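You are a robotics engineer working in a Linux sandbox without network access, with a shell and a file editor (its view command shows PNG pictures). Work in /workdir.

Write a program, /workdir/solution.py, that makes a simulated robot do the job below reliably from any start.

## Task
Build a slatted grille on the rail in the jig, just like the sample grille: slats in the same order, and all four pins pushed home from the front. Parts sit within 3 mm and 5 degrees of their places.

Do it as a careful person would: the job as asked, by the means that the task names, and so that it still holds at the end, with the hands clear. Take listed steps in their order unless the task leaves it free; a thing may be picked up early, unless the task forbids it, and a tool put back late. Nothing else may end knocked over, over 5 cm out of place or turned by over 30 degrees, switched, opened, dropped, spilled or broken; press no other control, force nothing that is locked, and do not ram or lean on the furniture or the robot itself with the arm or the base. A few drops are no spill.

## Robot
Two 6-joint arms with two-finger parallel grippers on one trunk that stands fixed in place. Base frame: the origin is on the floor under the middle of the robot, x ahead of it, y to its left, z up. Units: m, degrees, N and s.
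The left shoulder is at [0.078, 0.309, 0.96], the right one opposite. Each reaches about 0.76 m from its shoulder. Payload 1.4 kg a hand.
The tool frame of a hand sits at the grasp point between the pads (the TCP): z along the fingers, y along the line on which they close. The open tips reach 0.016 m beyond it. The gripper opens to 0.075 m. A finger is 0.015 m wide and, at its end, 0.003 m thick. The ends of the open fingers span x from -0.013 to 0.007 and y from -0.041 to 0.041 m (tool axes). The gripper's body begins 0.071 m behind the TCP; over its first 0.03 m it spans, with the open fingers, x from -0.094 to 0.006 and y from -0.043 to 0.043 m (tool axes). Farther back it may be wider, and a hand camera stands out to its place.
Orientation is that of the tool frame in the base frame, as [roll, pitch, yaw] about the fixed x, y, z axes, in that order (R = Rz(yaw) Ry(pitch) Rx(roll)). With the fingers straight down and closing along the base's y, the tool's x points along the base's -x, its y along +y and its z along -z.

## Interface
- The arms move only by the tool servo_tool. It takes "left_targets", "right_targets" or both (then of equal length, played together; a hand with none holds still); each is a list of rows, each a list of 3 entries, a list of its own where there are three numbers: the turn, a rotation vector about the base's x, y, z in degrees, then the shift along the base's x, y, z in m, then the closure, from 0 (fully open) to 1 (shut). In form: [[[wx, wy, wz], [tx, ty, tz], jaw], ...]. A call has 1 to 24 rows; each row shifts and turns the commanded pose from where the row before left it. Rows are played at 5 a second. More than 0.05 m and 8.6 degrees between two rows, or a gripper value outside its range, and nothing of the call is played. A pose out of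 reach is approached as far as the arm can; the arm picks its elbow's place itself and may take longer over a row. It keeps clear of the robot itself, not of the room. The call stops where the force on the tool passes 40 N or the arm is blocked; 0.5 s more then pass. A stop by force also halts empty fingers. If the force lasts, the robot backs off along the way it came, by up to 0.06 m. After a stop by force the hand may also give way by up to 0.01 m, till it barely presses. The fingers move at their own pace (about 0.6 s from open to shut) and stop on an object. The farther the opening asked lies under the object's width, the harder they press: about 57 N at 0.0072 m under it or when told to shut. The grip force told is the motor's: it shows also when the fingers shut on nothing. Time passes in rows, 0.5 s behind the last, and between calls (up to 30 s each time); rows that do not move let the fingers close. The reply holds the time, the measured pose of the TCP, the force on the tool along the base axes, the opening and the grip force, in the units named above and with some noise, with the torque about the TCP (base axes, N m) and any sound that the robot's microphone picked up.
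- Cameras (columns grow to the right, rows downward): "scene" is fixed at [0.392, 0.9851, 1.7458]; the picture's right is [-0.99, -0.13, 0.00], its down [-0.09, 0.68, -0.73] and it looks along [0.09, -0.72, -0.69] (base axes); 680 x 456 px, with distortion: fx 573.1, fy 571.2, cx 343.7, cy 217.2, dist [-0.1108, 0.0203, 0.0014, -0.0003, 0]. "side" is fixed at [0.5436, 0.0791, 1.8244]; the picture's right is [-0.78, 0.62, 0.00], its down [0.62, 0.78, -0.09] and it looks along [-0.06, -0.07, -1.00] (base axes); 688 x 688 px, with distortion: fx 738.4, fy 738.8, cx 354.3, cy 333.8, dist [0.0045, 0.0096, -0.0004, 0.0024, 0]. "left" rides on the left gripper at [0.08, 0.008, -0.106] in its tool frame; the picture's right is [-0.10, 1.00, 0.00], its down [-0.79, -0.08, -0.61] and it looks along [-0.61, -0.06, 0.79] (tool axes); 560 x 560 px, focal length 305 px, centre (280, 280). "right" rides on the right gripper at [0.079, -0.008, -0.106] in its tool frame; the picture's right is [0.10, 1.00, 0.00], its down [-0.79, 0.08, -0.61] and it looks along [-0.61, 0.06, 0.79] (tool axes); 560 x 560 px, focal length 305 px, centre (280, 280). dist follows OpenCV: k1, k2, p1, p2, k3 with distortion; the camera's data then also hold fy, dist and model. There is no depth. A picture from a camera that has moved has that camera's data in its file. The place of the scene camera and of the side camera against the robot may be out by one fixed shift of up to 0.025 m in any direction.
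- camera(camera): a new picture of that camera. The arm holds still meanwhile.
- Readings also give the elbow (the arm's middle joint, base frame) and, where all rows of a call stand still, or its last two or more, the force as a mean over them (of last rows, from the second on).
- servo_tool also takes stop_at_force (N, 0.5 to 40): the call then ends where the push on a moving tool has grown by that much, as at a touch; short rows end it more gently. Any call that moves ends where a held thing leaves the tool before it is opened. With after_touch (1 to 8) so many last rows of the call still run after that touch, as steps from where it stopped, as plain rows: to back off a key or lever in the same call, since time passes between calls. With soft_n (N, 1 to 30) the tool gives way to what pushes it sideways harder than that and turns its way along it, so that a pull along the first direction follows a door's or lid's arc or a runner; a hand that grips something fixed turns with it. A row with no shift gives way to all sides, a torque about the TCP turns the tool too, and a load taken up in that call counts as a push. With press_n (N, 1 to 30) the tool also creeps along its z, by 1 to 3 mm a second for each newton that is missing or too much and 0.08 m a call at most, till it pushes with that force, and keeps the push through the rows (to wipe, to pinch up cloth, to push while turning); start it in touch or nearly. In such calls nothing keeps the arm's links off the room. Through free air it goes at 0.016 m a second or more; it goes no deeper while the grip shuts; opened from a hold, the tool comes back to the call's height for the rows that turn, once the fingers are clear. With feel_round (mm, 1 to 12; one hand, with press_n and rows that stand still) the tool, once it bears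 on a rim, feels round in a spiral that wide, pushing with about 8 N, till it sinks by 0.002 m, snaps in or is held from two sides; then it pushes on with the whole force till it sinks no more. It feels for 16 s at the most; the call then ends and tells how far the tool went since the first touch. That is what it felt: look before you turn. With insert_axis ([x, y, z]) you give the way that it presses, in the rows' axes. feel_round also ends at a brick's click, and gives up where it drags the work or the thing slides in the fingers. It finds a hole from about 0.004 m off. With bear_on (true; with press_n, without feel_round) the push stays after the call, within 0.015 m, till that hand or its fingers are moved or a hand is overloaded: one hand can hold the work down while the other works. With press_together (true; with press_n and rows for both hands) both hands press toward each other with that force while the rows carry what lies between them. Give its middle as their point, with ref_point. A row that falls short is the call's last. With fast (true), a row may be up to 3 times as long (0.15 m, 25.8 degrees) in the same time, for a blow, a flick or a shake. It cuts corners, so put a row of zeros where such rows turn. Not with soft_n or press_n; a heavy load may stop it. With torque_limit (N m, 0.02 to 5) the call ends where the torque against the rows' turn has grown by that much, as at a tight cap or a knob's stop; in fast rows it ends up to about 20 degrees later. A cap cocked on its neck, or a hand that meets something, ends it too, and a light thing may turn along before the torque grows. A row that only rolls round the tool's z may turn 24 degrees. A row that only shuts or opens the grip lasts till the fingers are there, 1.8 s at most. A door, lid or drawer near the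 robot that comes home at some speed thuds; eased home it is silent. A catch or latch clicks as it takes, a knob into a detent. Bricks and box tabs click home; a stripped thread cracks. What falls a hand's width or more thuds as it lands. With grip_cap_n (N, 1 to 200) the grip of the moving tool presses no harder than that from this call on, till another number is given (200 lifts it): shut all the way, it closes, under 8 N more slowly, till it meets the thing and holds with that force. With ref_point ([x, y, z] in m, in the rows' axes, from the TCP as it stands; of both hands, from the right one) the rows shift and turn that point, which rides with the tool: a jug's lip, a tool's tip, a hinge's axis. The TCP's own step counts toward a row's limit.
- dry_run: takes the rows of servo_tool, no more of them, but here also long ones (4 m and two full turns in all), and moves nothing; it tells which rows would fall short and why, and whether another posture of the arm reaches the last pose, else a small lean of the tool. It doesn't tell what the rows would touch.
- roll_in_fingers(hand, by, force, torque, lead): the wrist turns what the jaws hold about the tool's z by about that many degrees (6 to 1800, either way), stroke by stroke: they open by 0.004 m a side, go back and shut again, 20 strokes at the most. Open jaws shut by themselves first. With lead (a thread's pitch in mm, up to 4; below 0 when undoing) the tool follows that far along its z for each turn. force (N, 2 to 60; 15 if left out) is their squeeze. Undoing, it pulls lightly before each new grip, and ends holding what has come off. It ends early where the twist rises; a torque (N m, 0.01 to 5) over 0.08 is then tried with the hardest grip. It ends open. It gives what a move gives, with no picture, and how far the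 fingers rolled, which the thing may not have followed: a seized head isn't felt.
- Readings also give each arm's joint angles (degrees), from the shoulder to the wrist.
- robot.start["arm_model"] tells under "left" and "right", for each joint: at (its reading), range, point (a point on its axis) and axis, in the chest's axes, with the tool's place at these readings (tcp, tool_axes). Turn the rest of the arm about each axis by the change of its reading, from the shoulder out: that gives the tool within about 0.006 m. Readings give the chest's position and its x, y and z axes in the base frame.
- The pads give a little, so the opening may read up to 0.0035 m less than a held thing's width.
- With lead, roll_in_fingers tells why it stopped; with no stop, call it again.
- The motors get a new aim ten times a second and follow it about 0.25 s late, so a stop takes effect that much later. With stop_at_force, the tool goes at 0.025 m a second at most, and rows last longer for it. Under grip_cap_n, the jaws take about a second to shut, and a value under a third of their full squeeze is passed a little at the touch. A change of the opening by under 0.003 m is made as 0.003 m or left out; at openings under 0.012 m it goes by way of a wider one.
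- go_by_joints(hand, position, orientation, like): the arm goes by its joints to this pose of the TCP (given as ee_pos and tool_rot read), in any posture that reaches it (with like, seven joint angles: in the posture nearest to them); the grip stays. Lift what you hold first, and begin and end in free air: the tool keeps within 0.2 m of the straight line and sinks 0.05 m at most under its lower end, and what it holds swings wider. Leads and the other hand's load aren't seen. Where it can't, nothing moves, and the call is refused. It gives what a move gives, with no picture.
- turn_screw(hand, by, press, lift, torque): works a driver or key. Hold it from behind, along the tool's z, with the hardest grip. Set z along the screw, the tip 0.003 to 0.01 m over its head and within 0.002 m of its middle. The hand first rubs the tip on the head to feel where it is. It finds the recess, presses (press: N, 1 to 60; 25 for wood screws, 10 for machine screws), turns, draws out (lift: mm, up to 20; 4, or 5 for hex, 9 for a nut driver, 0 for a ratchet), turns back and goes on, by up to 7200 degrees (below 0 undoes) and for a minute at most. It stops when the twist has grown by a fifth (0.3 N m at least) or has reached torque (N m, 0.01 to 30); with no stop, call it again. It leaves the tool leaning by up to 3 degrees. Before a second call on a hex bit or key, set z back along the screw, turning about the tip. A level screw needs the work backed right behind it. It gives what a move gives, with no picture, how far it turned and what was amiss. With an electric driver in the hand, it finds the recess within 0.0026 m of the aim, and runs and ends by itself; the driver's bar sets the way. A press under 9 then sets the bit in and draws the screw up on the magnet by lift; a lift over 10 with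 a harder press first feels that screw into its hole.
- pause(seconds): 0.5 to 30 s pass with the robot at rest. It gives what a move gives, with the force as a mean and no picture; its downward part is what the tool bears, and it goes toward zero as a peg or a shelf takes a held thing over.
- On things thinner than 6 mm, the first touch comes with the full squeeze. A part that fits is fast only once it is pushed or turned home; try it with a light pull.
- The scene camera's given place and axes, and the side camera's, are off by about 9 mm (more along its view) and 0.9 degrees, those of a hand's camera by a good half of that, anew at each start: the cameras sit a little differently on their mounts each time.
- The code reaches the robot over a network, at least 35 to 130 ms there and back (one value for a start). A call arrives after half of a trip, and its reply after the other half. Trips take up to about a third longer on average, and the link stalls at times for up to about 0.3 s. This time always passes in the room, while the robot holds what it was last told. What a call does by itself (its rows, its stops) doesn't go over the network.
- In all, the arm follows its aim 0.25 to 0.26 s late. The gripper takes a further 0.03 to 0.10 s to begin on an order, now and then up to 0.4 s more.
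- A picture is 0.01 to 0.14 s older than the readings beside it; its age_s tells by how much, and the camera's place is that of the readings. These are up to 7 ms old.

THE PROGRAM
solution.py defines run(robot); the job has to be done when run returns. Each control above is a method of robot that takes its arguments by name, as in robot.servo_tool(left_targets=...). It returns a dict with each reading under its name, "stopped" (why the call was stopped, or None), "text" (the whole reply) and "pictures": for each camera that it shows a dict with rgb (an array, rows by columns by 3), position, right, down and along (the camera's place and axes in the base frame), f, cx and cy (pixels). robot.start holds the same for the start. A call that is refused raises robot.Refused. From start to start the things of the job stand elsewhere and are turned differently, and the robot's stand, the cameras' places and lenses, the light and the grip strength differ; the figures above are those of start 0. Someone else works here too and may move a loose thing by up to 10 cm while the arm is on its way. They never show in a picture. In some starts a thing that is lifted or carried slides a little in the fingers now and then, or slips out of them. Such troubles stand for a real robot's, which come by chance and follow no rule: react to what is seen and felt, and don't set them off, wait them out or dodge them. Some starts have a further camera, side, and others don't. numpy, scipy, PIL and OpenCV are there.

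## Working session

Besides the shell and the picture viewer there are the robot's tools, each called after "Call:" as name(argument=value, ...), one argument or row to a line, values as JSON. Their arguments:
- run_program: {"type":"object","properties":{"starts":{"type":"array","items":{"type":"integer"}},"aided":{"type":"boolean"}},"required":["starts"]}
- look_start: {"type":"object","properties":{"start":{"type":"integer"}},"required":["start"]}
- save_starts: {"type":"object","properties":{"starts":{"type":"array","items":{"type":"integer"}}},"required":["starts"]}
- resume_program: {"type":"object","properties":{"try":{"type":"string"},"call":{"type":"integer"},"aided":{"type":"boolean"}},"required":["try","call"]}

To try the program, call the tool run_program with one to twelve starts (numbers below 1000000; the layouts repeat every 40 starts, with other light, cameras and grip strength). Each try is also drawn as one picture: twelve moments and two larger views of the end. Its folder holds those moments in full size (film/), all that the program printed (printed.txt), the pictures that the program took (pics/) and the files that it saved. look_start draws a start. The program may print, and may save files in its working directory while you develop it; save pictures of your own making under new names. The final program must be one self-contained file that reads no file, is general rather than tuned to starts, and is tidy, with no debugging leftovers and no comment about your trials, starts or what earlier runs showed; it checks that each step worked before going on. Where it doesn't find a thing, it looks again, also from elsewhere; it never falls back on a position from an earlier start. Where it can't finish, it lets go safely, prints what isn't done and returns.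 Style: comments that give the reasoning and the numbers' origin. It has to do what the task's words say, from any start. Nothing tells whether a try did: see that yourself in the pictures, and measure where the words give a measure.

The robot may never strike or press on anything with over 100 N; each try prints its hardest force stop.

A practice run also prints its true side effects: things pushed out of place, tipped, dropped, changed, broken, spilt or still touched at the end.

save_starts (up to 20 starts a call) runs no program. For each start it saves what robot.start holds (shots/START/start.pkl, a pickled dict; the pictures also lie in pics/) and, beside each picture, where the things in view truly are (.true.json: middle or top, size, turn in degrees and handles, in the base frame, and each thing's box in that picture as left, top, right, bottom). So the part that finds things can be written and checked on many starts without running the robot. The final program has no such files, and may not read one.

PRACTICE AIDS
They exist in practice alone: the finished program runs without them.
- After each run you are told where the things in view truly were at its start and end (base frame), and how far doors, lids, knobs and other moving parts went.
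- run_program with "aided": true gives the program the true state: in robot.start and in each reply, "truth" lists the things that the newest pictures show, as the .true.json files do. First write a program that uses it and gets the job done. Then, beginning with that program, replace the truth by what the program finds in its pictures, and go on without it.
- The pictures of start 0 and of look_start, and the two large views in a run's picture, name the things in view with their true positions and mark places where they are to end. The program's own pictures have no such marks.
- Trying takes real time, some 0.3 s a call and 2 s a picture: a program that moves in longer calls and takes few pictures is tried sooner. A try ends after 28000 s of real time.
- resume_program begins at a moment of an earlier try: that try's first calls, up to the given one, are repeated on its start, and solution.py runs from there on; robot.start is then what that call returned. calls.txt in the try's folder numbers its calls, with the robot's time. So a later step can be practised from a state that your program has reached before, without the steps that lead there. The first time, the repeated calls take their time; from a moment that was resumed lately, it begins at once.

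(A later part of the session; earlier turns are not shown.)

```bash
cd /workdir && cat src/50_belief.py src/55_find.py src/60_space.py
```

```text
# ----------------------------------------------------------------------------
# One Kalman filter holds the arms' errors and the poses of all things
# ----------------------------------------------------------------------------

class Belief:
    """The joint covariance of the states of its members, arms and bodies."""

    def __init__(self):
        self.members, self.cov = [], np.zeros((0, 0))

    def add(self, member, spread):
        self.members.append(member)
        self.cov = block_diag(self.cov, np.diag(np.square(spread)))
        return np.arange(len(self.cov) - len(spread), len(self.cov))

    def loosen(self, index, cov, keep=1.0):
        """Keeps that share of the old error, and adds a new one."""
        self.cov[index] *= keep
        self.cov[:, index] *= keep
        self.cov[np.ix_(index, index)] += cov


def doubt(mm, degrees, axes=None):
    """A pose's covariance in its own axes, from spreads along and about the given axes."""
    cov = np.diag(np.r_[np.ones(3) * mm * MM, np.ones(3) * degrees * DEG] ** 2)
    return cov if axes is None else adjoint(axes) @ cov @ adjoint(axes).T


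def level(T):
    """The bench's axes, in the frame T."""
    return pose(rotation=T[:3, :3].T)


class Body:
    """A thing. Its state is its pose on what carries it: a fixture, a hand or the bench."""

    def __init__(self, kind, belief):
        self.kind, self.shape, self.belief = kind, kind.shape, belief
        self.index = belief.add(self, np.zeros(6))
        self.state, self.parent, self.home = np.eye(4), None, None
        self.known = self.built = False

    def put(self, T, cov, parent=None):
        self.state = inv(parent.place()) @ T if parent else T
        self.parent, self.known = parent, True
        self.belief.loosen(self.index, cov, keep=0)
        return self

    def loosen(self, cov):
        self.belief.loosen(self.index, cov)

    def rename(self, same):
        """Turns the body's frame in a way that leaves its shape as it is."""
        self.state = self.state @ same
        cov, turn = self.belief.cov, adjoint(inv(same))
        cov[self.index] = turn @ cov[self.index]
        cov[:, self.index] = cov[:, self.index] @ turn.T

    def place(self):
        return self.parent.place() @ self.state if self.parent else self.state

    def derivative(self, size):
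        full = np.zeros((6, size))
        full[:, self.index] = np.eye(6)
        return full + adjoint(inv(self.state)) @ self.parent.derivative(size) if self.parent else full

    corrected = staticmethod(nudged)


class Finger:
    """Seen by the hand's own camera, the fingers tell how that sits on its mount."""

    def __init__(self, arm, side):
        self.arm, self.shape, self.way = arm, FINGERS[side], Y * side / 2

    def on_tool(self):
        return pose(self.way * (self.arm.width + self.arm.state[-1, -1]))

    def place(self):
        return self.arm.place() @ self.on_tool()

    def derivative(self, size):
        full = adjoint(inv(self.on_tool())) @ self.arm.derivative(size)
        full[:3, self.arm.index[-1, -1]] = self.way
        return full


class Shot(Picture):
    """A picture with its camera's pose, which follows the arm's state until it is frozen."""

    def __init__(self, data, arm):
        super().__init__(data)
        self.arm, self.frozen = arm, None
        self.scenery = []  # what hides things, in the camera's frame

    def place(self):
        return self.arm.place() @ self.arm.lens() if self.frozen is None else self.frozen

    def derivative(self, size):
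        if self.frozen is not None:
            return np.zeros((6, size))
        full = adjoint(inv(self.arm.lens())) @ self.arm.derivative(size)
        full[:, self.arm.index[Arm.MOUNT]] = np.eye(6)
        full[:3, self.arm.index[Arm.JITTER, :3]] = np.eye(3)
        return full

    def scene(self, things):
        back = inv(self.place())
        return [(thing.shape, back @ thing.place()) for thing in things] + self.scenery


class Fit:
    """Moves a belief's members until the edges of the given things lie on those in the shots.
    Pairings are loose at first and tighten to a pixel. Then either keep() or undo()."""

    ROUNDS = ((12, 9, 7, 5), (4, 3, 2.2), (1.6, 1.2, 1, 1))  # px
    NOISE = 0.8  # px, the scatter of single samples

    def __init__(self, belief, shots, things, guesses=(), rounds=ROUNDS):
        self.belief, self.things = belief, things
        self.prior = [member.state for member in belief.members]
        self.size = len(belief.cov)
        self.change, self.information = np.zeros(self.size), np.zeros_like(belief.cov)
        for _ in range(3 if guesses else 0):
            self.start_from(shots[0], guesses)
        widest = np.inf
        for spreads in rounds:
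            if widest > spreads[-1] or spreads is rounds[-1]:
                edges = [self.sample(shot, spreads[0]) for shot in shots]
                widest = max(found.spread.max(initial=1) for found in edges)
                for spread in spreads:
                    if spread <= max(widest, spreads[-1]):
                        self.step(shots, edges, spread)
        self.judge(shots, edges)

    def links(self, shot):
        """For each thing, the camera's twist against it by each unknown."""
        camera = shot.derivative(self.size)
        return [camera - adjoint(T) @ thing.derivative(self.size)
                for thing, (_, T) in zip(self.things, shot.scene(self.things))]

    def solve(self, terms):
        """Terms are (link, information, pull) of the camera's twist against a thing."""
        self.information = sum(link.T @ weight @ link for link, weight, _ in terms)
        pull = sum(link.T @ pull for link, _, pull in terms) + self.information @ self.change
        cov = self.belief.cov
        self.apply(cov @ np.linalg.solve(np.eye(self.size) + self.information @ cov, pull))

    def apply(self, change):
        self.change = change
        for member, state in zip(self.belief.members, self.prior):
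            member.state = member.corrected(state, change[member.index])

    def start_from(self, shot, guesses):
        """Guesses are rough poses of things in the camera's frame; they only set the start."""
        terms = []
        for thing, link, (_, T) in zip(self.things, self.links(shot), shot.scene(self.things)):
            if thing in guesses:
                weight = np.linalg.inv(doubt(2, 1, T))
                terms.append((link, weight, -weight @ adjoint(T) @ twist_between(T, guesses[thing])))
        self.solve(terms)

    def sample(self, shot, most):
        scene = shot.scene(self.things)
        edges = Edges(shot, scene, range(len(self.things)))
        slope = edges.moved(scene)[1]
        cov = np.array([link @ self.belief.cov @ link.T for link in self.links(shot)])
        edges.spread = np.sqrt(1 + np.einsum("ni,nij,nj->n", slope, cov[edges.owner], slope))
        # The samples of one edge share its errors, so a long edge counts as a few samples only.
        _, line, count = np.unique(edges.line, return_inverse=True, return_counts=True)
        edges.share = 1 / (1 + count[line] / 4)
        return edges.search(2.5 * np.minimum(edges.spread, most) + 1)

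    def step(self, shots, all_edges, most):
        terms = []
        for shot, edges in zip(shots, all_edges):
            spread = np.minimum(edges.spread, most)
            offset, slope = edges.moved(shot.scene(self.things))
            gap, trust = edges.match(offset, spread)
            weighted = slope.T * trust * edges.share / (self.NOISE * spread) ** 2
            for number, link in enumerate(self.links(shot)):
                mine = edges.owner == number
                terms.append((link, weighted[:, mine] @ slope[mine], weighted[:, mine] @ gap[mine]))
        self.solve(terms)

    def judge(self, shots, all_edges):
        """Sets how much of each thing's edges was in view, and the share of that which was found,
        also for its two ends and its middle apart. Creases between faces of one colour often
        don't show, so they count less."""
        seen, found = np.zeros((2, len(self.things), 3))
        half = np.array([np.abs(thing.shape.solids[0].corners[:, 1]).max() for thing in self.things])
        for shot, edges in zip(shots, all_edges):
            offset = edges.moved(shot.scene(self.things))[0]
            trust = edges.match(offset, 1.0)[1]
            weight = np.sqrt(edges.share) * np.where(edges.crease, 0.3, 1)
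            zone = edges.owner, np.digitize(edges.local[:, 1] / half[edges.owner], (-0.93, 0.93))
            np.add.at(seen, zone, weight)
            np.add.at(found, zone, weight * ramp(trust, 0.2, 0.55))
            shot.debug = (edges, offset, None, trust)  #DBG
        self.seen = dict(zip(self.things, seen.sum(1)))
        self.agreement = dict(zip(self.things, found.sum(1) / (seen.sum(1) + 1e-9)))
        self.weakest = dict(zip(self.things, (found / (seen + 0.5)).min(1)))

    def overall(self, things):
        return sum(self.agreement[thing] * self.seen[thing] for thing in things) \
            / (sum(self.seen[thing] for thing in things) + 1e-9)

    def keep(self):
        cov = self.belief.cov
        cov = np.linalg.solve(np.eye(self.size) + cov @ self.information, cov)
        self.belief.cov = (cov + cov.T) / 2

    def undo(self):
        self.apply(np.zeros(self.size))


def polish(shots, kind, T, cov):
    """Fits one thing alone to frozen shots. Gives its pose, its agreement (marked down where
    little of it is in view), and the agreement of its weakest end."""
    body = Body(kind, Belief()).put(T, cov)
    fit = Fit(body.belief, shots, [body], rounds=((7, 5, 4), (3, 2.5, 2), (1.6, 1.2, 1)))
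    return body.place(), fit.agreement[body] * fit.seen[body] / (fit.seen[body] + 1.5), fit.weakest[body]


# ----------------------------------------------------------------------------
# Finding a thing whose place is unknown, by the colours on both sides of its outline
# ----------------------------------------------------------------------------

def carried(T, points):
    """at() for many poses."""
    return np.einsum("hij,nj->hni", T[:, :3, :3], points, optimize=True) + T[:, None, :3, 3]


class Scan:
    """Scores poses of a kind of thing in frozen shots. Pixels that show the robot, or a known
    thing of the colour that is looked for, tell nothing."""

    COARSE = 4  # px to a cell of the map of known things

    def __init__(self, shots):
        self.shots, self.taken = shots, []
        for shot in shots:
            columns, rows = (np.arange(self.COARSE / 2, n, self.COARSE) for n in shot.size)
            cells = np.stack(np.meshgrid(columns, rows), -1)
            self.taken.append(cast(shot, shot.scenery, cells.reshape(-1, 2))[1].reshape(cells.shape[:2]))

    def colours(self, number, T, points, material):
        """How well the points suit their material in a shot, and whether they are in view."""
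        shot, taken = self.shots[number], self.taken[number]
        pixels = shot.project(carried(inv(shot.place()) @ T, points))
        u, v = np.moveaxis(np.clip(pixels, 0, shot.size - 1).astype(int) // self.COARSE, -1, 0)
        known = taken[v, u]
        return shot.suit(material, pixels), shot.holds(pixels) & (known != ROBOT) & (known != material)

    def filled(self, shape, T):
        """A quick test: has the thing's core the right colour wherever it is in view?"""
        core = [(solid.corners.mean(0) * 0.6 + corner * 0.4, solid.material)
                for solid in shape.solids for corner in solid.corners[::len(solid.corners) // 4 + 1]]
        points, material = map(np.array, zip(*core))
        suits, valid = np.swapaxes([self.colours(n, T, points, material) for n in range(len(self.shots))], 0, 1)
        return np.sum(suits * valid, (0, 2)) / (np.sum(valid, (0, 2)) + 0.5)

    def shown(self, shape, T):
        """The share of the thing's edges that is in view in the best of the shots."""
        return max(self.colours(n, T[None], shape.points, ROBOT)[1].mean() for n in range(len(self.shots)))

    def shade(self, kind, T):
        """Beech and walnut have one hue, but walnut is darker than the fixtures' pine. Gives the
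        log of that ratio, in the shot where the thing glints least."""
        corners = kind.shape.solids[0].corners
        core = at(T, corners.mean(0) + np.outer(np.linspace(-0.6, 0.6, 9), Y * corners[:, 1].max()))
        shades = [colour_at(shot, core)[0] - np.log(np.percentile(shot.soft[shot.suits[PINE] > 0.8, 0], 60))
                  for shot in self.shots if np.sum(shot.suits[PINE] > 0.8) > 200]
        return min((shade for shade in shades if not np.isnan(shade)), default=-0.4)

    def outlined(self, shape, T, gap):
        """The share of the outline with the thing's colour inside it and another outside."""
        plain = np.flatnonzero(shape.lines[shape.line_of, 14] < 0)
        i = plain[np.linspace(0, len(plain) - 1, 70).astype(int)]
        lines, points = shape.lines[shape.line_of[i]], shape.points[i]
        material, outward = lines[:, 13].astype(int), unit(lines[:, 6:9] + lines[:, 9:12])
        inward = min(gap, 0.7 * np.ptp(shape.corners, axis=0).min())
        hits = count = 0
        for number, shot in enumerate(self.shots):
            eye = np.einsum("hji,hj->hi", T[:, :3, :3], shot.place()[:3, 3] - T[:, :3, 3])
            front1, front2 = (eye @ n.T > np.sum(points * n, 1) for n in (lines[:, 6:9], lines[:, 9:12]))
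            inside, valid = self.colours(number, T, points - inward * outward, material)
            outside, beyond = self.colours(number, T, points + gap * outward, material)
            use = (front1 != front2) & valid
            hits += np.sum(use * inside * (1 - np.where(beyond, outside, 0.3)), 1)
            count += np.sum(use + 0.15 * (front1 != front2), 1) / 1.15
        return hits / np.maximum(count, 1)

    def on_bench(self, kind, area, most):
        """The likeliest poses of a thing at rest in an area ((x, y) low and high), best first."""
        shape = kind.rough
        size = np.sort(np.ptp(shape.corners, axis=0))
        step = np.clip(size[1] / 3, 4 * MM, 12 * MM)
        turn = min(2.5 * step / size[2], 0.5)
        spots = np.mgrid[area[0][0]:area[1][0]:step, area[0][1]:area[1][1]:step].reshape(2, -1).T
        spots = poses(np.c_[spots, np.full(len(spots), BENCH)], np.zeros(3))
        found = []
        for rest in kind.rests:
            first = shape.solids[0]
            middle = at(rest, first.corners.mean(0))[None] * Z
            suit = [np.prod(self.colours(n, spots, middle, first.material), 0) for n in range(len(self.shots))]
            likely = spots[np.argsort(-np.sum(suit, 0)[:, 0])[:min(np.sum(np.max(suit, 0) > 0.3), 2000)]]
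            T = (likely[:, None] @ poses(np.zeros(3), np.outer(np.arange(0, 2 * np.pi, turn), Z)) @ rest)
            T = T.reshape(-1, 4, 4)
            T = T[np.argsort(-self.filled(shape, T))[:12000]]
            score = self.outlined(shape, T, step)
            for _ in range(most):
                if score.max(initial=0) > 0.2:
                    best = T[score.argmax()]
                    score[np.linalg.norm(T[:, :3, 3] - best[:3, 3], axis=1) < size[2] / 5] = 0
                    found.append(self.climb(shape, best, step, turn))
        return sorted(found, key=lambda entry: -entry[0])[:most]

    def by_screws(self, kind, most):
        """Like on_bench(), for a fixture: it is turned about each blue spot that may be its screw."""
        shot, eye = self.shots[0], self.shots[0].place()[:3, 3]
        blue = np.log(shot.rgb[..., 2] + 4) - np.log(shot.rgb[..., 0] + 4)
        spot = (cv2.GaussianBlur(blue, (0, 0), 1.5) - cv2.GaussianBlur(blue, (0, 0), 4)) \
            * cv2.GaussianBlur(shot.suits[PINE], (0, 0), 5) * (0.3 + shot.suits[BLUE])
        v, u = np.nonzero((spot == cv2.dilate(spot, np.ones((9, 9)))) & (spot > 0.01))
        rays = shot.rays(np.c_[u, v][np.argsort(-spot[v, u])[:16]]) @ shot.place()[:3, :3].T
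        turns, found = np.outer(np.arange(0, 360, 2) * DEG, Z), []
        for ray in rays[rays[:, 2] < -0.1]:
            T = np.vstack([poses(eye + ray * (BENCH + screw[2] - eye[2]) / ray[2], turns) @ pose(-screw)
                           for screw in kind.shape.screws if screw[0] < 0])
            score = self.outlined(kind.rough, T, 8 * MM)
            found.append((score.max(), T[score.argmax()]))
        return sorted(found, key=lambda entry: -entry[0])[:most]

    def climb(self, shape, T, step, turn):
        moves = np.array(list(itertools.product((0, -1, 1), repeat=3)))
        for scale in (0.5, 0.5, 0.5, 0.25, 0.25, 0.12):
            tries = poses(T[:3, 3] + moves * (1, 1, 0) * step * scale, moves * Z * turn * scale) \
                @ pose(rotation=T[:3, :3])
            score = (self.outlined(shape, tries, step) + self.outlined(shape, tries, step / 2.5)) / 2
            T = tries[score.argmax()]
        return score.max(), T


def colour_at(shot, points):
    """The median log colour over the last axis of the points, of those that aren't hidden;
    NaN where all are."""
    seen = at(inv(shot.place()), points).reshape(-1, 3)
    pixels = shot.project(seen)
    clear = shot.holds(pixels) & (cast(shot, shot.scenery, pixels)[0] > seen[:, 2] - 4 * MM)
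    u, v = np.clip(np.rint(pixels), 0, shot.size - 1).astype(int).T
    colours = np.ma.array(np.log(shot.rgb[v, u] + 4), mask=np.repeat(~clear, 3)).reshape(np.shape(points))
    return np.ma.median(colours, -2).filled(np.nan)


def read_slats(shot, T):
    """The sample's slats from the bottom up, and the least contrast that this order rests on
    (0 or less: no order fits). Against the stiles beside them, white slats are bluer and walnut
    ones darker; the order is the one that puts those slats where that is most so."""
    heights = np.arange(2 * SHOULDER - 1) + RAIL_TOP + 0.5
    slats, stiles = (colour_at(shot, at(T, [[np.array([x, y, z]) * MM for y in across] for z in heights]))
                     for x, across in ((-3, range(-55, 56, 10)), (-9, (-91, -83, 83, 91))))
    change = slats - stiles
    if np.isnan(change).any():
        return None, 0
    signs = {WHITE: change[:, 2] - change[:, 0], WALNUT: -change[:, 1], BEECH: 0 * heights}
    totals = {material: np.r_[0, np.cumsum(sign)] for material, sign in signs.items()}

    def bands(order):
        tops = np.cumsum([SLAT_WIDTH[material] for material in order])
        return zip(order, np.r_[0, tops], tops)

    orders = ([WHITE if i in white else WALNUT if i in dark else BEECH for i in range(11)]
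              for white in itertools.combinations(range(11), SLAT_COUNT[WHITE])
              for dark in itertools.combinations(set(range(11)) - set(white), SLAT_COUNT[WALNUT]))
    order = max(orders, key=lambda order: sum(totals[m][b] - totals[m][a] for m, a, b in bands(order)))
    contrasts = []
    for material in (WHITE, WALNUT):
        means = np.array([signs[material][a + 3:b - 3].mean() for _, a, b in bands(order)])
        contrasts.append(means[np.equal(order, material)].min() - means[np.not_equal(order, material)].max())
    return order, min(contrasts)


# ----------------------------------------------------------------------------
# Free space and paths through it
# ----------------------------------------------------------------------------

class Space:
    """The bench and a scene of shapes to keep clear of."""

    def __init__(self, scene):
        self.solids = [(solid, inv(T)) for shape, T in scene for solid in shape.solids]
        corners = [at(T, solid.corners) for shape, T in scene for solid in shape.solids]
        self.low = np.reshape([points.min(0) for points in corners], (-1, 3))
        self.high = np.reshape([points.max(0) for points in corners], (-1, 3))

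    def near(self, points, reach):
        return np.flatnonzero(np.maximum(self.low - points.max(0), points.min(0) - self.high).max(1) < reach)

    def clearance(self, shapes, enough, bench=BENCH):
        """The least gap to the shapes, up to enough."""
        least = enough
        for shape, T in shapes:
            corners = at(T, shape.corners)
            least = min(least, corners[:, 2].min() - bench)
            for solid in shape.solids if len(self.near(corners, least)) else ():
                for i in self.near(at(T, solid.corners), least):
                    other, back = self.solids[i]
                    relative = back @ T
                    least = min(least, other.distance(solid.probes, relative),
                                solid.distance(other.probes, inv(relative)))
            if least < -5 * MM:
                break
        return least


class Route:
    """A path for one arm in joint space: straight if that is free, else by two random trees
    that grow toward each other (RRT-Connect), shortened afterwards."""

    MARGIN = 16 * MM  # the moving arm strays from its path by up to a centimetre

    def __init__(self, arm, space, start, goal, front, random):
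        self.arm, self.space, self.front, self.random = arm, space, front, random
        self.ends = [(q, self.gap(q)) for q in (start, goal)]

    def gap(self, q):
        """What the hand holds also stays behind the bench's front, so that it can't fall to the floor."""
        arm = self.arm
        inside = (arm.place(q) @ arm.held.state)[0, 3] - self.front if arm.held else np.inf
        return arm.clearance(self.space, q, min(inside, 60 * MM))

    def spare(self, q):
        """Ends may lie closer to things than the margin; it grows with the way from them."""
        return self.gap(q) - min(self.MARGIN, *(gap - 2 * MM + 0.08 * stride(q, end) for end, gap in self.ends))

    def advance(self, a, b):
        """The share of the straight way from a to b that is free."""
        done = share = 0.0
        while done < 1:
            spare = self.spare(a + share * (b - a))
            if spare < 0:
                break
            done, share = share, min(1.0, share + (spare + 8 * MM) / (stride(a, b) + 1e-9))
        return done

    def find(self):
        """The shorter of two paths, or None. Trees that don't meet soon seldom do, so they
        are begun afresh."""
        (start, _), (goal, _) = self.ends
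        if self.advance(start, goal) == 1:
            return [start, goal]
        paths = itertools.islice(filter(None, (self.grow(start, goal) for _ in range(20))), 2)
        return min(map(self.shorten, paths), key=lambda path: stride(np.diff(path, axis=0), 0).sum(), default=None)

    def grow(self, start, goal):
        trees = [[[start]], [[goal]]]  # each a list of paths from its root
        for attempt in range(150):
            aim = start + self.random.random() * (goal - start) + (0, -0.2, -0.1, 0, 0, 0) \
                + self.random.normal(size=6) * self.random.uniform(0.03, 0.2) / np.maximum(Arm.LEVERS, 0.3)
            aim = np.clip(aim, self.arm.low + 0.2, self.arm.high - 0.2)
            halves = []
            for tree in trees[::(-1) ** attempt]:
                path = min(tree, key=lambda path: stride(path[-1], aim))
                share = self.advance(path[-1], aim)
                aim = path[-1] + (share if share == 1 else 0.7 * share) * (aim - path[-1])
                halves.append(path + [aim])
                if stride(path[-1], aim) > 5 * MM:
                    tree.append(halves[-1])
            if share == 1:
                first, second = halves[::(-1) ** attempt]
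                return first + second[-2::-1]
        return None

    def shorten(self, path):
        for _ in range(30):
            marks = np.r_[0, np.cumsum(stride(np.diff(path, axis=0), 0))]
            cuts = np.sort(np.clip(self.random.uniform(-0.15, 1.15, 2), 0, 1)) * marks[-1]
            a, b = np.transpose([np.interp(cuts, marks, angles) for angles in np.transpose(path)])
            if np.any((marks > cuts[0]) & (marks < cuts[1])) and self.advance(a, b) == 1:
                path = [*np.compress(marks < cuts[0], path, 0), a, b, *np.compress(marks > cuts[1], path, 0)]
        return path


def stride(a, b):
    """The most that the hand moves between two postures."""
    return np.abs(a - b) @ Arm.LEVERS
```

```bash
cd /workdir && cat src/70_cell.py src/75_survey.py
```

```text
# ----------------------------------------------------------------------------
# The robot at its bench: moving and looking
# ----------------------------------------------------------------------------

class Trouble(Exception):
    """A step didn't work as it should have."""


class Stuck(Trouble):
    """A trouble that trying again won't mend."""


class Cell:
    """The two arms and what they know of the things on the bench."""

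    ROWS = 24                # a call's limit
    ROW = (0.04, 8 * DEG)    # a little under a row's limits
    SHAKE = np.array([1, 1, -1, 1, -1, 1])  # the joints' shares in a shake
    AJAR = 6 * MM            # nearly shut, the fingers hide least
    EMPTY = 2.5 * MM         # a slat, the thinnest part, reads about 5 mm
    ROOM = 7 * DEG           # kept from the joints' ends, for corrections

    def __init__(self, robot):
        self.robot, self.belief = robot, Belief()
        self.random = np.random.default_rng(0)
        self.arms = [Arm(name, robot.start, self.belief) for name in ("left", "right")]
        self.fixtures = [Body(kind, self.belief) for kind in (JIG, SAMPLE, RACK, RACK, BLOCK)]
        self.jig, self.sample, *self.racks, self.block = self.fixtures
        slats = [SLATS[material] for material, count in SLAT_COUNT.items() for _ in range(count)]
        self.parts = [Body(kind, self.belief) for kind in [STILE, STILE, RAIL] + slats + [PIN] * 4]
        # The plate that carries the arms, and until the bench is surveyed, all that may stand on it.
        self.plate = Shape().bulk((-300, 130), 520, (0, 880), ROBOT).done()
        self.unknown = Shape().bulk((420, 1200), 900, (0, 1050), ANY).bulk((0, 420), 900, (0, 950), ANY).done()
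        self.front = 0.0

    def other(self, arm):
        return self.arms[arm is self.arms[0]]

    def bodies(self):
        return [body for body in self.fixtures + self.parts if body.known]

    def space(self, arm, alone=False, without=()):
        """What the arm must not touch; alone leaves out the other arm and what that holds."""
        other = self.other(arm)
        scene = [(body.shape, body.place()) for body in self.bodies()
                 if body is not arm.held and body not in without and not (alone and body is other.held)]
        scene += [(self.plate, np.eye(4)), (self.unknown, np.eye(4))]
        return Space(scene + ([] if alone else other.shapes(other.q, other.width)))

    # --- moving

    def lose(self, part):
        for arm in self.arms:
            if arm.held is part:
                arm.held = None
        part.put(part.place(), doubt(0, 0)).known = part.built = False
        raise Trouble(f"the {part.kind.name} is not where it was")

    def play(self, arm, postures):
        """Plays one row for each posture. Tells whether all were played without a stop."""
        commands = [arm.command]
        for q in np.clip(postures, arm.low + DEG, arm.high - DEG):
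            twist = twist_between(commands[-1], arm.as_read(q)).reshape(2, 3)
            count = int((np.linalg.norm(twist, axis=1) / self.ROW).max() / 1.05) + 1
            commands += list(between(commands[-1], arm.as_read(q), np.arange(1, count + 1) / count))
        rows = [[(rotvec(b[:3, :3] @ a[:3, :3].T) / DEG).tolist(), (b - a)[:3, 3].tolist(),
                 1 - float(arm.opening / FULL_OPENING)] for a, b in zip(commands, commands[1:])]
        for first in range(0, len(rows), self.ROWS):
            reply = self.robot.servo_tool(**{arm.name + "_targets": rows[first:first + self.ROWS]})
            arm.command = commands[min(first + self.ROWS, len(rows))]
            for each in self.arms:
                each.take(reply)
            log_move(reply, arm, len(rows[first:first + self.ROWS]))  #DBG
            if reply["stopped"]:
                arm.command = arm.read_pose(reply)  # a stop sets the command to the reading
                arm.droop = arm.lean = np.zeros(6)
            for each in self.arms:
                if each.held and each.width < self.EMPTY:
                    self.lose(each.held)
            if reply["stopped"]:
                return False
        return True

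    def paced(self, arm, path, pace=1.0):
        """Postures along a path, from the commanded one on, each a row's length from the last."""
        path = [arm.angles(arm.command), *path]
        fine = np.vstack([np.linspace(a, b, int(stride(a, b) / (5 * MM)) + 2) for a, b in zip(path, path[1:])])
        tools = [arm.as_read(q) for q in fine]
        steps = np.array([twist_between(a, b) for a, b in zip(tools, tools[1:])]).reshape(-1, 2, 3)
        rows = np.r_[0, np.cumsum((np.linalg.norm(steps, axis=2) / self.ROW).max(1))] / pace
        # Shorter rows at both ends, so that the arm starts and stops gently.
        speeds = np.r_[0.5, np.ones(max(0, math.ceil(rows[-1] - 1.25))), 0.5, 0.25]
        marks = np.cumsum(speeds) / speeds.sum() * rows[-1]
        return list(np.transpose([np.interp(marks, rows, angles) for angles in fine.T]))

    def travel(self, arm, goal, ask=True):
        """Takes the arm to a posture, round all that is known; the other arm may be asked to make way."""
        ask = ask and not self.other(arm).held
        for attempt in range(1 + ask):
            space = self.space(arm)
            free = arm.clearance(space, goal, 3 * MM) > min(
                2 * MM, arm.clearance(self.space(arm, alone=True), goal, 3 * MM) - MM)
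            path = Route(arm, space, arm.q, goal, self.front, self.random).find() if free else None
            if path:
                arm.droop = arm.lean = np.zeros(6)
                if not self.play(arm, self.paced(arm, path[1:])) or stride(arm.q, goal) > 0.05:
                    raise Trouble(f"the {arm.name} arm was stopped on its way")
                return
            if attempt < ask:
                self.park(self.other(arm))
        checkpoint(self, ("noway", arm.name, goal.round(4).tolist()))  #DBG
        raise Trouble(f"no free way for the {arm.name} arm")

    def park(self, arm):
        if stride(arm.q, arm.parked) > 0.03:
            self.travel(arm, arm.parked, ask=False)

    def make_way(self, arm, postures, width=None):
        """Parks the other arm if it is near any of these postures."""
        other = self.other(arm)
        space = Space(other.shapes(other.q, other.width))
        if any(space.clearance(arm.shapes(q, FULL_OPENING), 0.03, bench=0) < 0.03 for q in postures):
            self.park(other)

    def slide(self, arm, tools, shake=0.0, leans=None):
        """Plays true poses of the tool, one a row, each with a lean; without, the last lean fades.
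        A joint sticks until its command is some 0.3 degrees off; shaking the commands (degrees,
        for each row) lets it creep to their mean."""
        postures, rows = arm.solve(np.array(tools)), np.arange(len(tools))
        if arm.room(postures).min() < DEG:
            raise Trouble(f"out of the {arm.name} arm's reach")
        swing = np.multiply(shake, DEG) * (-1) ** rows
        swing[-1] = 0
        if leans is None:
            leans = np.outer(ramp(rows + 1, min(len(rows), 6), 0), arm.lean)
        arm.lean = leans[-1]
        return self.play(arm, postures - arm.droop + leans + np.outer(swing, self.SHAKE))

    def glide(self, arm, tool, step=8 * MM, shake=0.0):
        """Takes the tool straight to a pose, by a step a row."""
        start = arm.aim()
        count = math.ceil(apart(start, tool) / step + 0.01)
        return self.slide(arm, between(start, tool, np.arange(1, count + 1) / count), shake)

    def settle(self, arm, tool, shake=0.8):
        """Glides to a pose and stays there while a shake dies away. The droop that shows then is
        taken up in another round."""
        for _ in range(3):
            start = arm.aim()
            count = math.ceil(apart(start, tool) / (6 * MM) + 0.01)
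            tools = between(start, tool, np.minimum(np.arange(1, count + 9) / count, 1))
            self.slide(arm, tools, np.r_[np.zeros(count), np.linspace(shake, 0.1, 8)])
            log("  settle", (arm.place() - tool)[:3, 3].round(4) / MM)  #DBG
            if apart(arm.place(), tool) < 2 * MM:
                break
            arm.droop = np.clip(arm.droop + 0.8 * (arm.q - arm.solve(tool)), -DEG, DEG)

    def reach(self, arm, tool):
        """Puts the open hand round a part."""
        start = arm.aim()
        self.settle(arm, tool, 0.55)
        if norm((arm.place() - tool)[:3, 3]) > 5 * MM:
            self.glide(arm, start)
            raise Trouble(f"the {arm.name} hand met something")

    def grip(self, arm, opening):
        arm.opening = min(opening, FULL_OPENING)
        self.play(arm, [arm.angles(arm.command)])

    # --- looking

    def shoot(self, arm, reply=None):
        data = (reply or self.robot.camera(camera=arm.name))["pictures"][arm.name]
        arm.moved_to(camera_pose(data) @ inv(arm.mount))
        shot, other = Shot(data, arm), self.other(arm)
        back = inv(shot.place())
        robot = arm.shapes(arm.q, arm.width)[:3] + other.shapes(other.q, other.width)
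        shot.robot = [(shape, back @ T) for shape, T in robot]
        shot.raw = data["rgb"]  #DBG
        return self.freeze(shot)

    def freeze(self, shot, without=()):
        """Fixes the shot's camera, and lets all that is known hide what is looked for in it."""
        shot.frozen = shot.place()
        shot.scenery = shot.robot
        shot.scenery = shot.scene([body for body in self.bodies() if body not in without])
        return shot

    def learn(self, shot, guesses=()):
        """Updates the belief from a new shot. Things that aren't where they should be are left
        out, and shot.agreement tells which those are."""
        shot.frozen, shot.agreement, shot.seen = None, {}, {}
        things, amiss = [Finger(shot.arm, side) for side in (1, -1)] + self.bodies(), []
        if not shot.arm.sighted:
            self.sight_fingers(shot, things[:2])
        if not guesses:
            self.admit_surprise(shot, things)
        while things:
            shot.scenery = shot.robot[2:]
            shot.scenery = shot.scene(amiss)
            fit = Fit(self.belief, [shot], things, {key: guesses[key] for key in guesses if key in things})
            shot.agreement.update(fit.agreement)
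            shot.seen.update(fit.seen)
            wrong = [thing for thing in things if fit.seen[thing] > 0 and fit.agreement[thing] < 0.4]
            if not wrong:
                fit.keep()
                break
            fit.undo()
            amiss += wrong
            things = [thing for thing in things if thing not in wrong]
        log_shot(self, shot, fit)  #DBG
        return self.freeze(shot)

    def sight_fingers(self, shot, fingers):
        """A camera may sit a centimetre off its place, too far for one fit; so several start
        from places round it."""
        arm, usual = shot.arm, shot.arm.state
        shot.scenery = []

        def agreement(shift):
            arm.state = usual.copy()
            arm.state[Arm.MOUNT, :3] += np.multiply(shift, MM)
            fit = Fit(self.belief, [shot], fingers)
            fit.undo()
            return min(fit.agreement.values()) - 0.003 * norm(shift)

        arm.sighted = agreement(max(itertools.product((0, -6, 6), (0, -6, 6), (0, -9, 9)), key=agreement)) > 0.8
        if not arm.sighted:
            arm.state = usual

    def admit_surprise(self, shot, things):
        """In a posture unlike the earlier ones, the arm may be farther out than the belief allows.
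        If the picture agrees better with such an error, the belief is widened to allow it."""
        shot.scenery, scores, cov = shot.robot[2:], [], self.belief.cov.copy()
        while len(scores) < 2 and max(scores, default=0) < 0.88:
            if scores:
                self.belief.loosen(shot.arm.index[Arm.WANDER], np.diag(Arm.SURPRISE ** 2))
            fit = Fit(self.belief, [shot], things)
            fit.undo()
            scores.append(fit.overall(things[2:]))
        if scores[-1] < scores[0] + 0.04:
            self.belief.cov = cov
        else:  #DBG
            log("  SURPRISE", np.round(scores, 2))  #DBG

    def look(self, arm):
        return self.learn(self.shoot(arm))

    def viewpoints(self, arm, points, distance, toward, leeway):
        """Postures from which the camera has the points in its picture, with their costs: for
        straying from the distance and from the direction toward the camera, and for the way there."""
        count = 12000
        turns = Rotation.random(count, self.random).as_rotvec()
        # The half of the picture that the fingers leave free, in focal lengths.
        aim = unit(np.c_[self.random.uniform((-0.55, -0.65), (0.55, 0.0), (count, 2)), np.ones(count)])
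        far = self.random.uniform(0, 1, count) ** 2
        cameras = poses(points.mean(0), turns)
        sight = np.einsum("hij,hj->hi", cameras[:, :3, :3], aim)
        cameras[:, :3, 3] -= sight * (distance * (1 + far))[:, None]
        cost = (np.arccos(np.clip(-sight @ unit(toward), -1, 1)) / (leeway * DEG)) ** 2 + 4 * far
        cameras, cost = cameras[cost < 12], cost[cost < 12]
        q = arm.solve(cameras @ inv(arm.lens()))
        seen = carried(np.linalg.inv(cameras), points)
        good = (arm.room(q) > 1.5 * self.ROOM) & np.all(np.abs(seen[..., :2]) < 0.85 * seen[..., 2:], (1, 2))
        return zip((cost + 1.5 * stride(q, arm.q))[good], itertools.repeat(arm), q[good])

    def view(self, points, distance, toward=Z, leeway=30, arms=None, of=(), busy=()):
        """Brings a free hand's camera to where it has a clear view of the points, which belong
        to the bodies named in of, and is clear of the other arm's busy postures. Gives that arm."""
        points = np.reshape(points, (-1, 3))
        arms = arms or [arm for arm in self.arms if not arm.held]
        options = [option for arm in arms for option in self.viewpoints(arm, points, distance, toward, leeway)]
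        spaces = {arm: self.space(arm) for arm in arms}
        taken = Space([shape for q in busy for shape in self.other(arms[0]).shapes(q, FULL_OPENING)])
        scene = [(body.shape, body.place()) for body in self.bodies() if body not in of]
        best = (np.inf, None, None)
        for cost, arm, q in sorted(options, key=lambda option: option[0]):
            if cost < best[0] and arm.clearance(spaces[arm], q, Route.MARGIN) >= Route.MARGIN \
                    and taken.clearance(arm.shapes(q, self.AJAR), 0.04, bench=0) >= 0.04:
                other, back = self.other(arm), inv(arm.place(q) @ arm.lens())
                shapes = scene + arm.shapes(q, self.AJAR)[:3] + other.shapes(other.q, other.width)
                seen = at(back, points)
                depth = cast(Pinhole(), [(shape, back @ T) for shape, T in shapes], Pinhole().project(seen))[0]
                hidden = np.mean(depth < seen[:, 2] - 5 * MM)
                best = min(best, (cost + 12 * hidden, arm, q), key=lambda option: option[0])
        _, arm, q = best
        if arm is None:
            raise Trouble("no place to look from")
        log("view", arm.name, "cost", round(best[0], 1))  #DBG
        arm.opening = self.AJAR
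        self.travel(arm, q)
        return arm


# ----------------------------------------------------------------------------
# Finding the fixtures and the parts, and reading the sample
# ----------------------------------------------------------------------------

def square(middle, half):
    """Nine points over a square of the bench."""
    return [(*(np.array(step) * half + middle), BENCH) for step in itertools.product((-1, 0, 1), repeat=2)]


class Survey(Cell):
    WITHIN_REACH = ((0.15, -0.6), (0.95, 0.6))

    def find_fixtures(self):
        """Both hands look over the bench from high up, which also calibrates them."""
        # Squares of the bench (x, y toward the hand's side) and how slantwise each is seen;
        # the slanting views are for the tall sample.
        views = [(0.5, 0.05, 0.3), (0.45, 0.27, 0.2), (0.8, 0.25, 1.1), (0.58, 0.25, 0.35), (0.55, -0.05, 0.5),
                 (0.38, 0.35, 0.1), (0.7, 0.1, 0.9), (0.36, 0.1, 0.1), (0.55, 0.42, 0.3), (0.85, -0.1, 1.3)]
        for arm in self.arms:
            self.learn(self.shoot(arm, self.robot.start))
        for number, (x, y, slant) in enumerate(views):
            for arm in self.arms:
                self.view(square((x, y * arm.side), 0.17), 0.44 * np.hypot(1, slant), (-slant, 0, 1), 12,
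                          [arm], self.fixtures)
                self.survey(self.shoot(arm))
            if number >= 2 and all(fixture.known for fixture in self.fixtures):
                return self.fence_in()
        raise Trouble("not found: " + ", ".join(body.kind.name for body in self.fixtures if not body.known))

    def survey(self, shot):
        """Spots the fixtures in a shot and learns from it. Known ones are looked for afresh too,
        since an arm that is not yet calibrated may be centimetres out."""
        self.freeze(shot, without=self.fixtures)
        guesses = {}
        for kind in (JIG, RACK, BLOCK, SAMPLE):
            scan = Scan([shot])
            rough = scan.on_bench(kind, self.WITHIN_REACH, 5) if kind is SAMPLE else scan.by_screws(kind, 5)
            fits = [(*polish([shot], kind, T, doubt(12, 3)), T, score) for score, T in rough if score > 0.3]
            for fitted, agreement, _, T, score in sorted(fits, key=lambda entry: -entry[1]):
                shown = scan.shown(kind.rough, fitted)
                if agreement < 0.8 or shown < 0.7 or abs(fitted[2, 3] - BENCH) > 0.05:
                    continue
                near = [body for body in self.bodies() if norm((body.place() - fitted)[:3, 3]) < 0.09]
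                for body in near or [body for body in self.fixtures if not body.known]:
                    if body.kind is kind and body not in guesses:
                        facing = body.place()[:3, 0] if body.known else X
                        fitted = max(fitted @ kind.same, key=lambda T: T[:3, 0] @ facing)
                        if not body.known:
                            flat = pose([*fitted[:2, 3], BENCH], rot(Z * np.arctan2(fitted[1, 0], fitted[0, 0])))
                            body.put(flat, doubt((60, 60, 0), (0, 0, 10)))
                        log("spot", kind.name, round(score, 2), round(agreement, 2), round(shown, 2), fitted[:3, 3].round(2))  #DBG
                        guesses[body] = inv(shot.place()) @ fitted
                        shot.scenery.append((kind.shape, guesses[body]))
                        break
        if guesses:
            self.learn(shot, guesses)

    def fence_in(self):
        """The job's own patch of the bench is that round its fixtures. Beside and behind it
        other things may stand, so the arms stay high there."""
        corners = np.vstack([at(body.place(), body.shape.corners) for body in self.fixtures])[:, :2]
        self.patch = corners.min(0) - (0.05, 0.07), corners.max(0) + (0.05, 0.07)
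        self.front = corners[:, 0].min()
        (near, right), (far, left) = np.divide(self.patch, MM)
        top = BENCH / MM
        self.unknown = Shape().bulk((far, far + 300), 1000, (0, 1600), ANY)
        for edge, way in ((left, 1), (right, -1)):
            self.unknown.bulk((near, far), (edge, edge + way * 150), (0, top + 90), ANY)
            self.unknown.bulk((near, far), (edge + way * 150, edge + way * 600), (0, top + 280), ANY)
        self.unknown.done()

    def read_sample(self):
        """The order of the slats, once two clear views agree on it."""
        face = np.array(list(itertools.product([-9], (-90, 0, 90), (RAIL_TOP, 170, 260)))) * MM
        readings = []
        for side in (0.3, -0.3, 0, 0.5, -0.5):
            T = self.sample.place()
            arm = self.view(at(T, face), 0.3, T[:3, :3] @ (-1, side, 0.4), 15, of=[self.sample])
            order, contrast = read_slats(self.look(arm), self.sample.place())
            log("sample", order, contrast)  #DBG
            if contrast > 0.1:
                if order in readings:
                    return order
                readings.append(order)
        raise Trouble("the sample's slats can't be told apart")

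    def missing(self, kind):
        return [part for part in self.parts if part.kind is kind and not part.known]

    def find_parts(self):
        kinds = list(dict.fromkeys(part.kind for part in self.parts))
        for fixture in self.racks + [self.block]:
            points = at(fixture.place(), fixture.shape.solids[0].corners * (0.9, 1.2, 2))
            shots = [self.look(self.view(points, 0.24, way, 15, of=[fixture]))
                     for way in ((-0.7, 0.35, 1), (-0.5, -0.35, 1))]
            if fixture in self.racks:
                fixture.shape = BARE_RACK
            self.spot_seated(shots, kinds, [fixture])
        self.search(kinds, self.jig.place()[:2, 3] - (0.12, 0))

    def find_again(self, part):
        self.search([part.kind], np.clip(part.place()[:2, 3], self.patch[0] + 0.1, self.patch[1] - 0.1))
        if not part.known:
            raise Trouble(f"a {part.kind.name} is nowhere to be seen")

    def search(self, kinds, near):
        """Goes over the bench square by square, from near a point outward, till no part of these
        kinds is missing. Two views of each square tell a thing's height, and so a slat from a stile."""
        low, high = self.patch
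        middles = [low + (high - low) * (x, y) for x in (0.25, 0.72) for y in (0.2, 0.5, 0.8)]
        middles = [near] + sorted(middles, key=lambda middle: norm(middle - near))
        pairs = ((-0.6, 0.4, 1), (-0.3, -0.4, 1)), ((0.1, 0.2, 1), (-0.9, -0.1, 1))
        for ways, middle in itertools.product(pairs, middles):
            if any(map(self.missing, kinds)):
                shots = [self.look(self.view(square(middle, 0.12), 0.3, way, 18, of=self.bodies())) for way in ways]
                self.spot_seated(shots, kinds, self.fixtures)
                self.spot_loose(shots, kinds, np.clip([middle - 0.25, middle + 0.25], low - 0.05, high + 0.05))

    def seats(self, kind):
        """Where a fixture holds this kind of part: the fixture, the pose and its play."""
        if kind is PIN:
            return [(self.block, pose(np.array([0, y, 21]) * MM), doubt((0.5, 0.5, 1), (2, 2, 0))) for y in SOCKETS]
        if kind in SLATS.values():
            height = kind.rests[1][2, 3] + 8 * MM
            return [(rack, pose((x * MM, 0, height)), doubt((0.7, 8, 0.3), (0.2, 4, 0.4)))
                    for rack in self.racks for x in SLOTS]
        return []

    def spot_seated(self, shots, kinds, fixtures):
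        scan = Scan([self.freeze(shot) for shot in shots])
        options = []
        for kind in filter(self.missing, kinds):
            for fixture, seat, play in self.seats(kind):
                slides = np.outer(np.linspace(-3, 3, 17) * np.sqrt(play[1, 1]), Y)
                T = fixture.place() @ seat @ poses(slides, np.zeros(3))
                rough = scan.outlined(kind.shape, T, 3 * MM) - np.abs(slides[:, 1])
                if fixture in fixtures and rough.max() > 0.2 and self.vacant(kind, T[8], fixture):
                    options += [(kind, T[i], play, fixture) for i in {8, rough.argmax()}]
        self.accept(scan, options, 0.45)

    def spot_loose(self, shots, kinds, area):
        scan = Scan([self.freeze(shot) for shot in shots])
        options = []
        for kind in filter(self.missing, kinds):
            for rough, T in scan.on_bench(kind, area, 4):
                for T in (T, T @ UPSIDE_DOWN)[:1 + (kind in (STILE, RAIL))] if rough > 0.35 else ():
                    options.append((kind, T, doubt((4, 4, 0.4), (0.4, 0.4, 3), level(T)), None))
        self.accept(scan, options, 0.7)

    def vacant(self, kind, T, parent):
        others = [body for body in self.bodies() if body is not parent]
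        gap = Space([(body.shape, body.place()) for body in others]).clearance([(kind.shape, T)], 0, bench=0)
        return gap > -1.5 * MM and not any(
            solid.distance(np.zeros((1, 3)), inv(body.place()) @ T) < MM
            for body in others for solid in body.shape.solids)

    def accept(self, scan, options, enough):
        """Takes the options that fit best, as long as their places are vacant."""
        fitted = []
        for kind, T, play, parent in options:
            T, agreement, weakest = polish(scan.shots, kind, T, play)
            material = kind.shape.solids[0].material
            score = agreement if kind is PIN else (agreement + weakest) / 2
            shade = scan.shade(kind, T)
            score -= 0.3 * {BEECH: ramp(shade, -0.3, -0.8), WALNUT: ramp(shade, -0.6, 0), WHITE: 0}[material]
            fitted.append((score, kind, T, play, parent))
            if score > enough - .15: log("  opt", kind.name, np.round([score, agreement, weakest, shade], 2), T[:3, 3].round(3))  #DBG
        for score, kind, T, play, parent in sorted(fitted, key=lambda entry: -entry[0]):
            if score > enough and self.missing(kind) and self.vacant(kind, T, parent):
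                log("part", kind.name, round(score, 2), T[:3, 3].round(3))  #DBG
                self.missing(kind)[0].put(T, play, parent)
```

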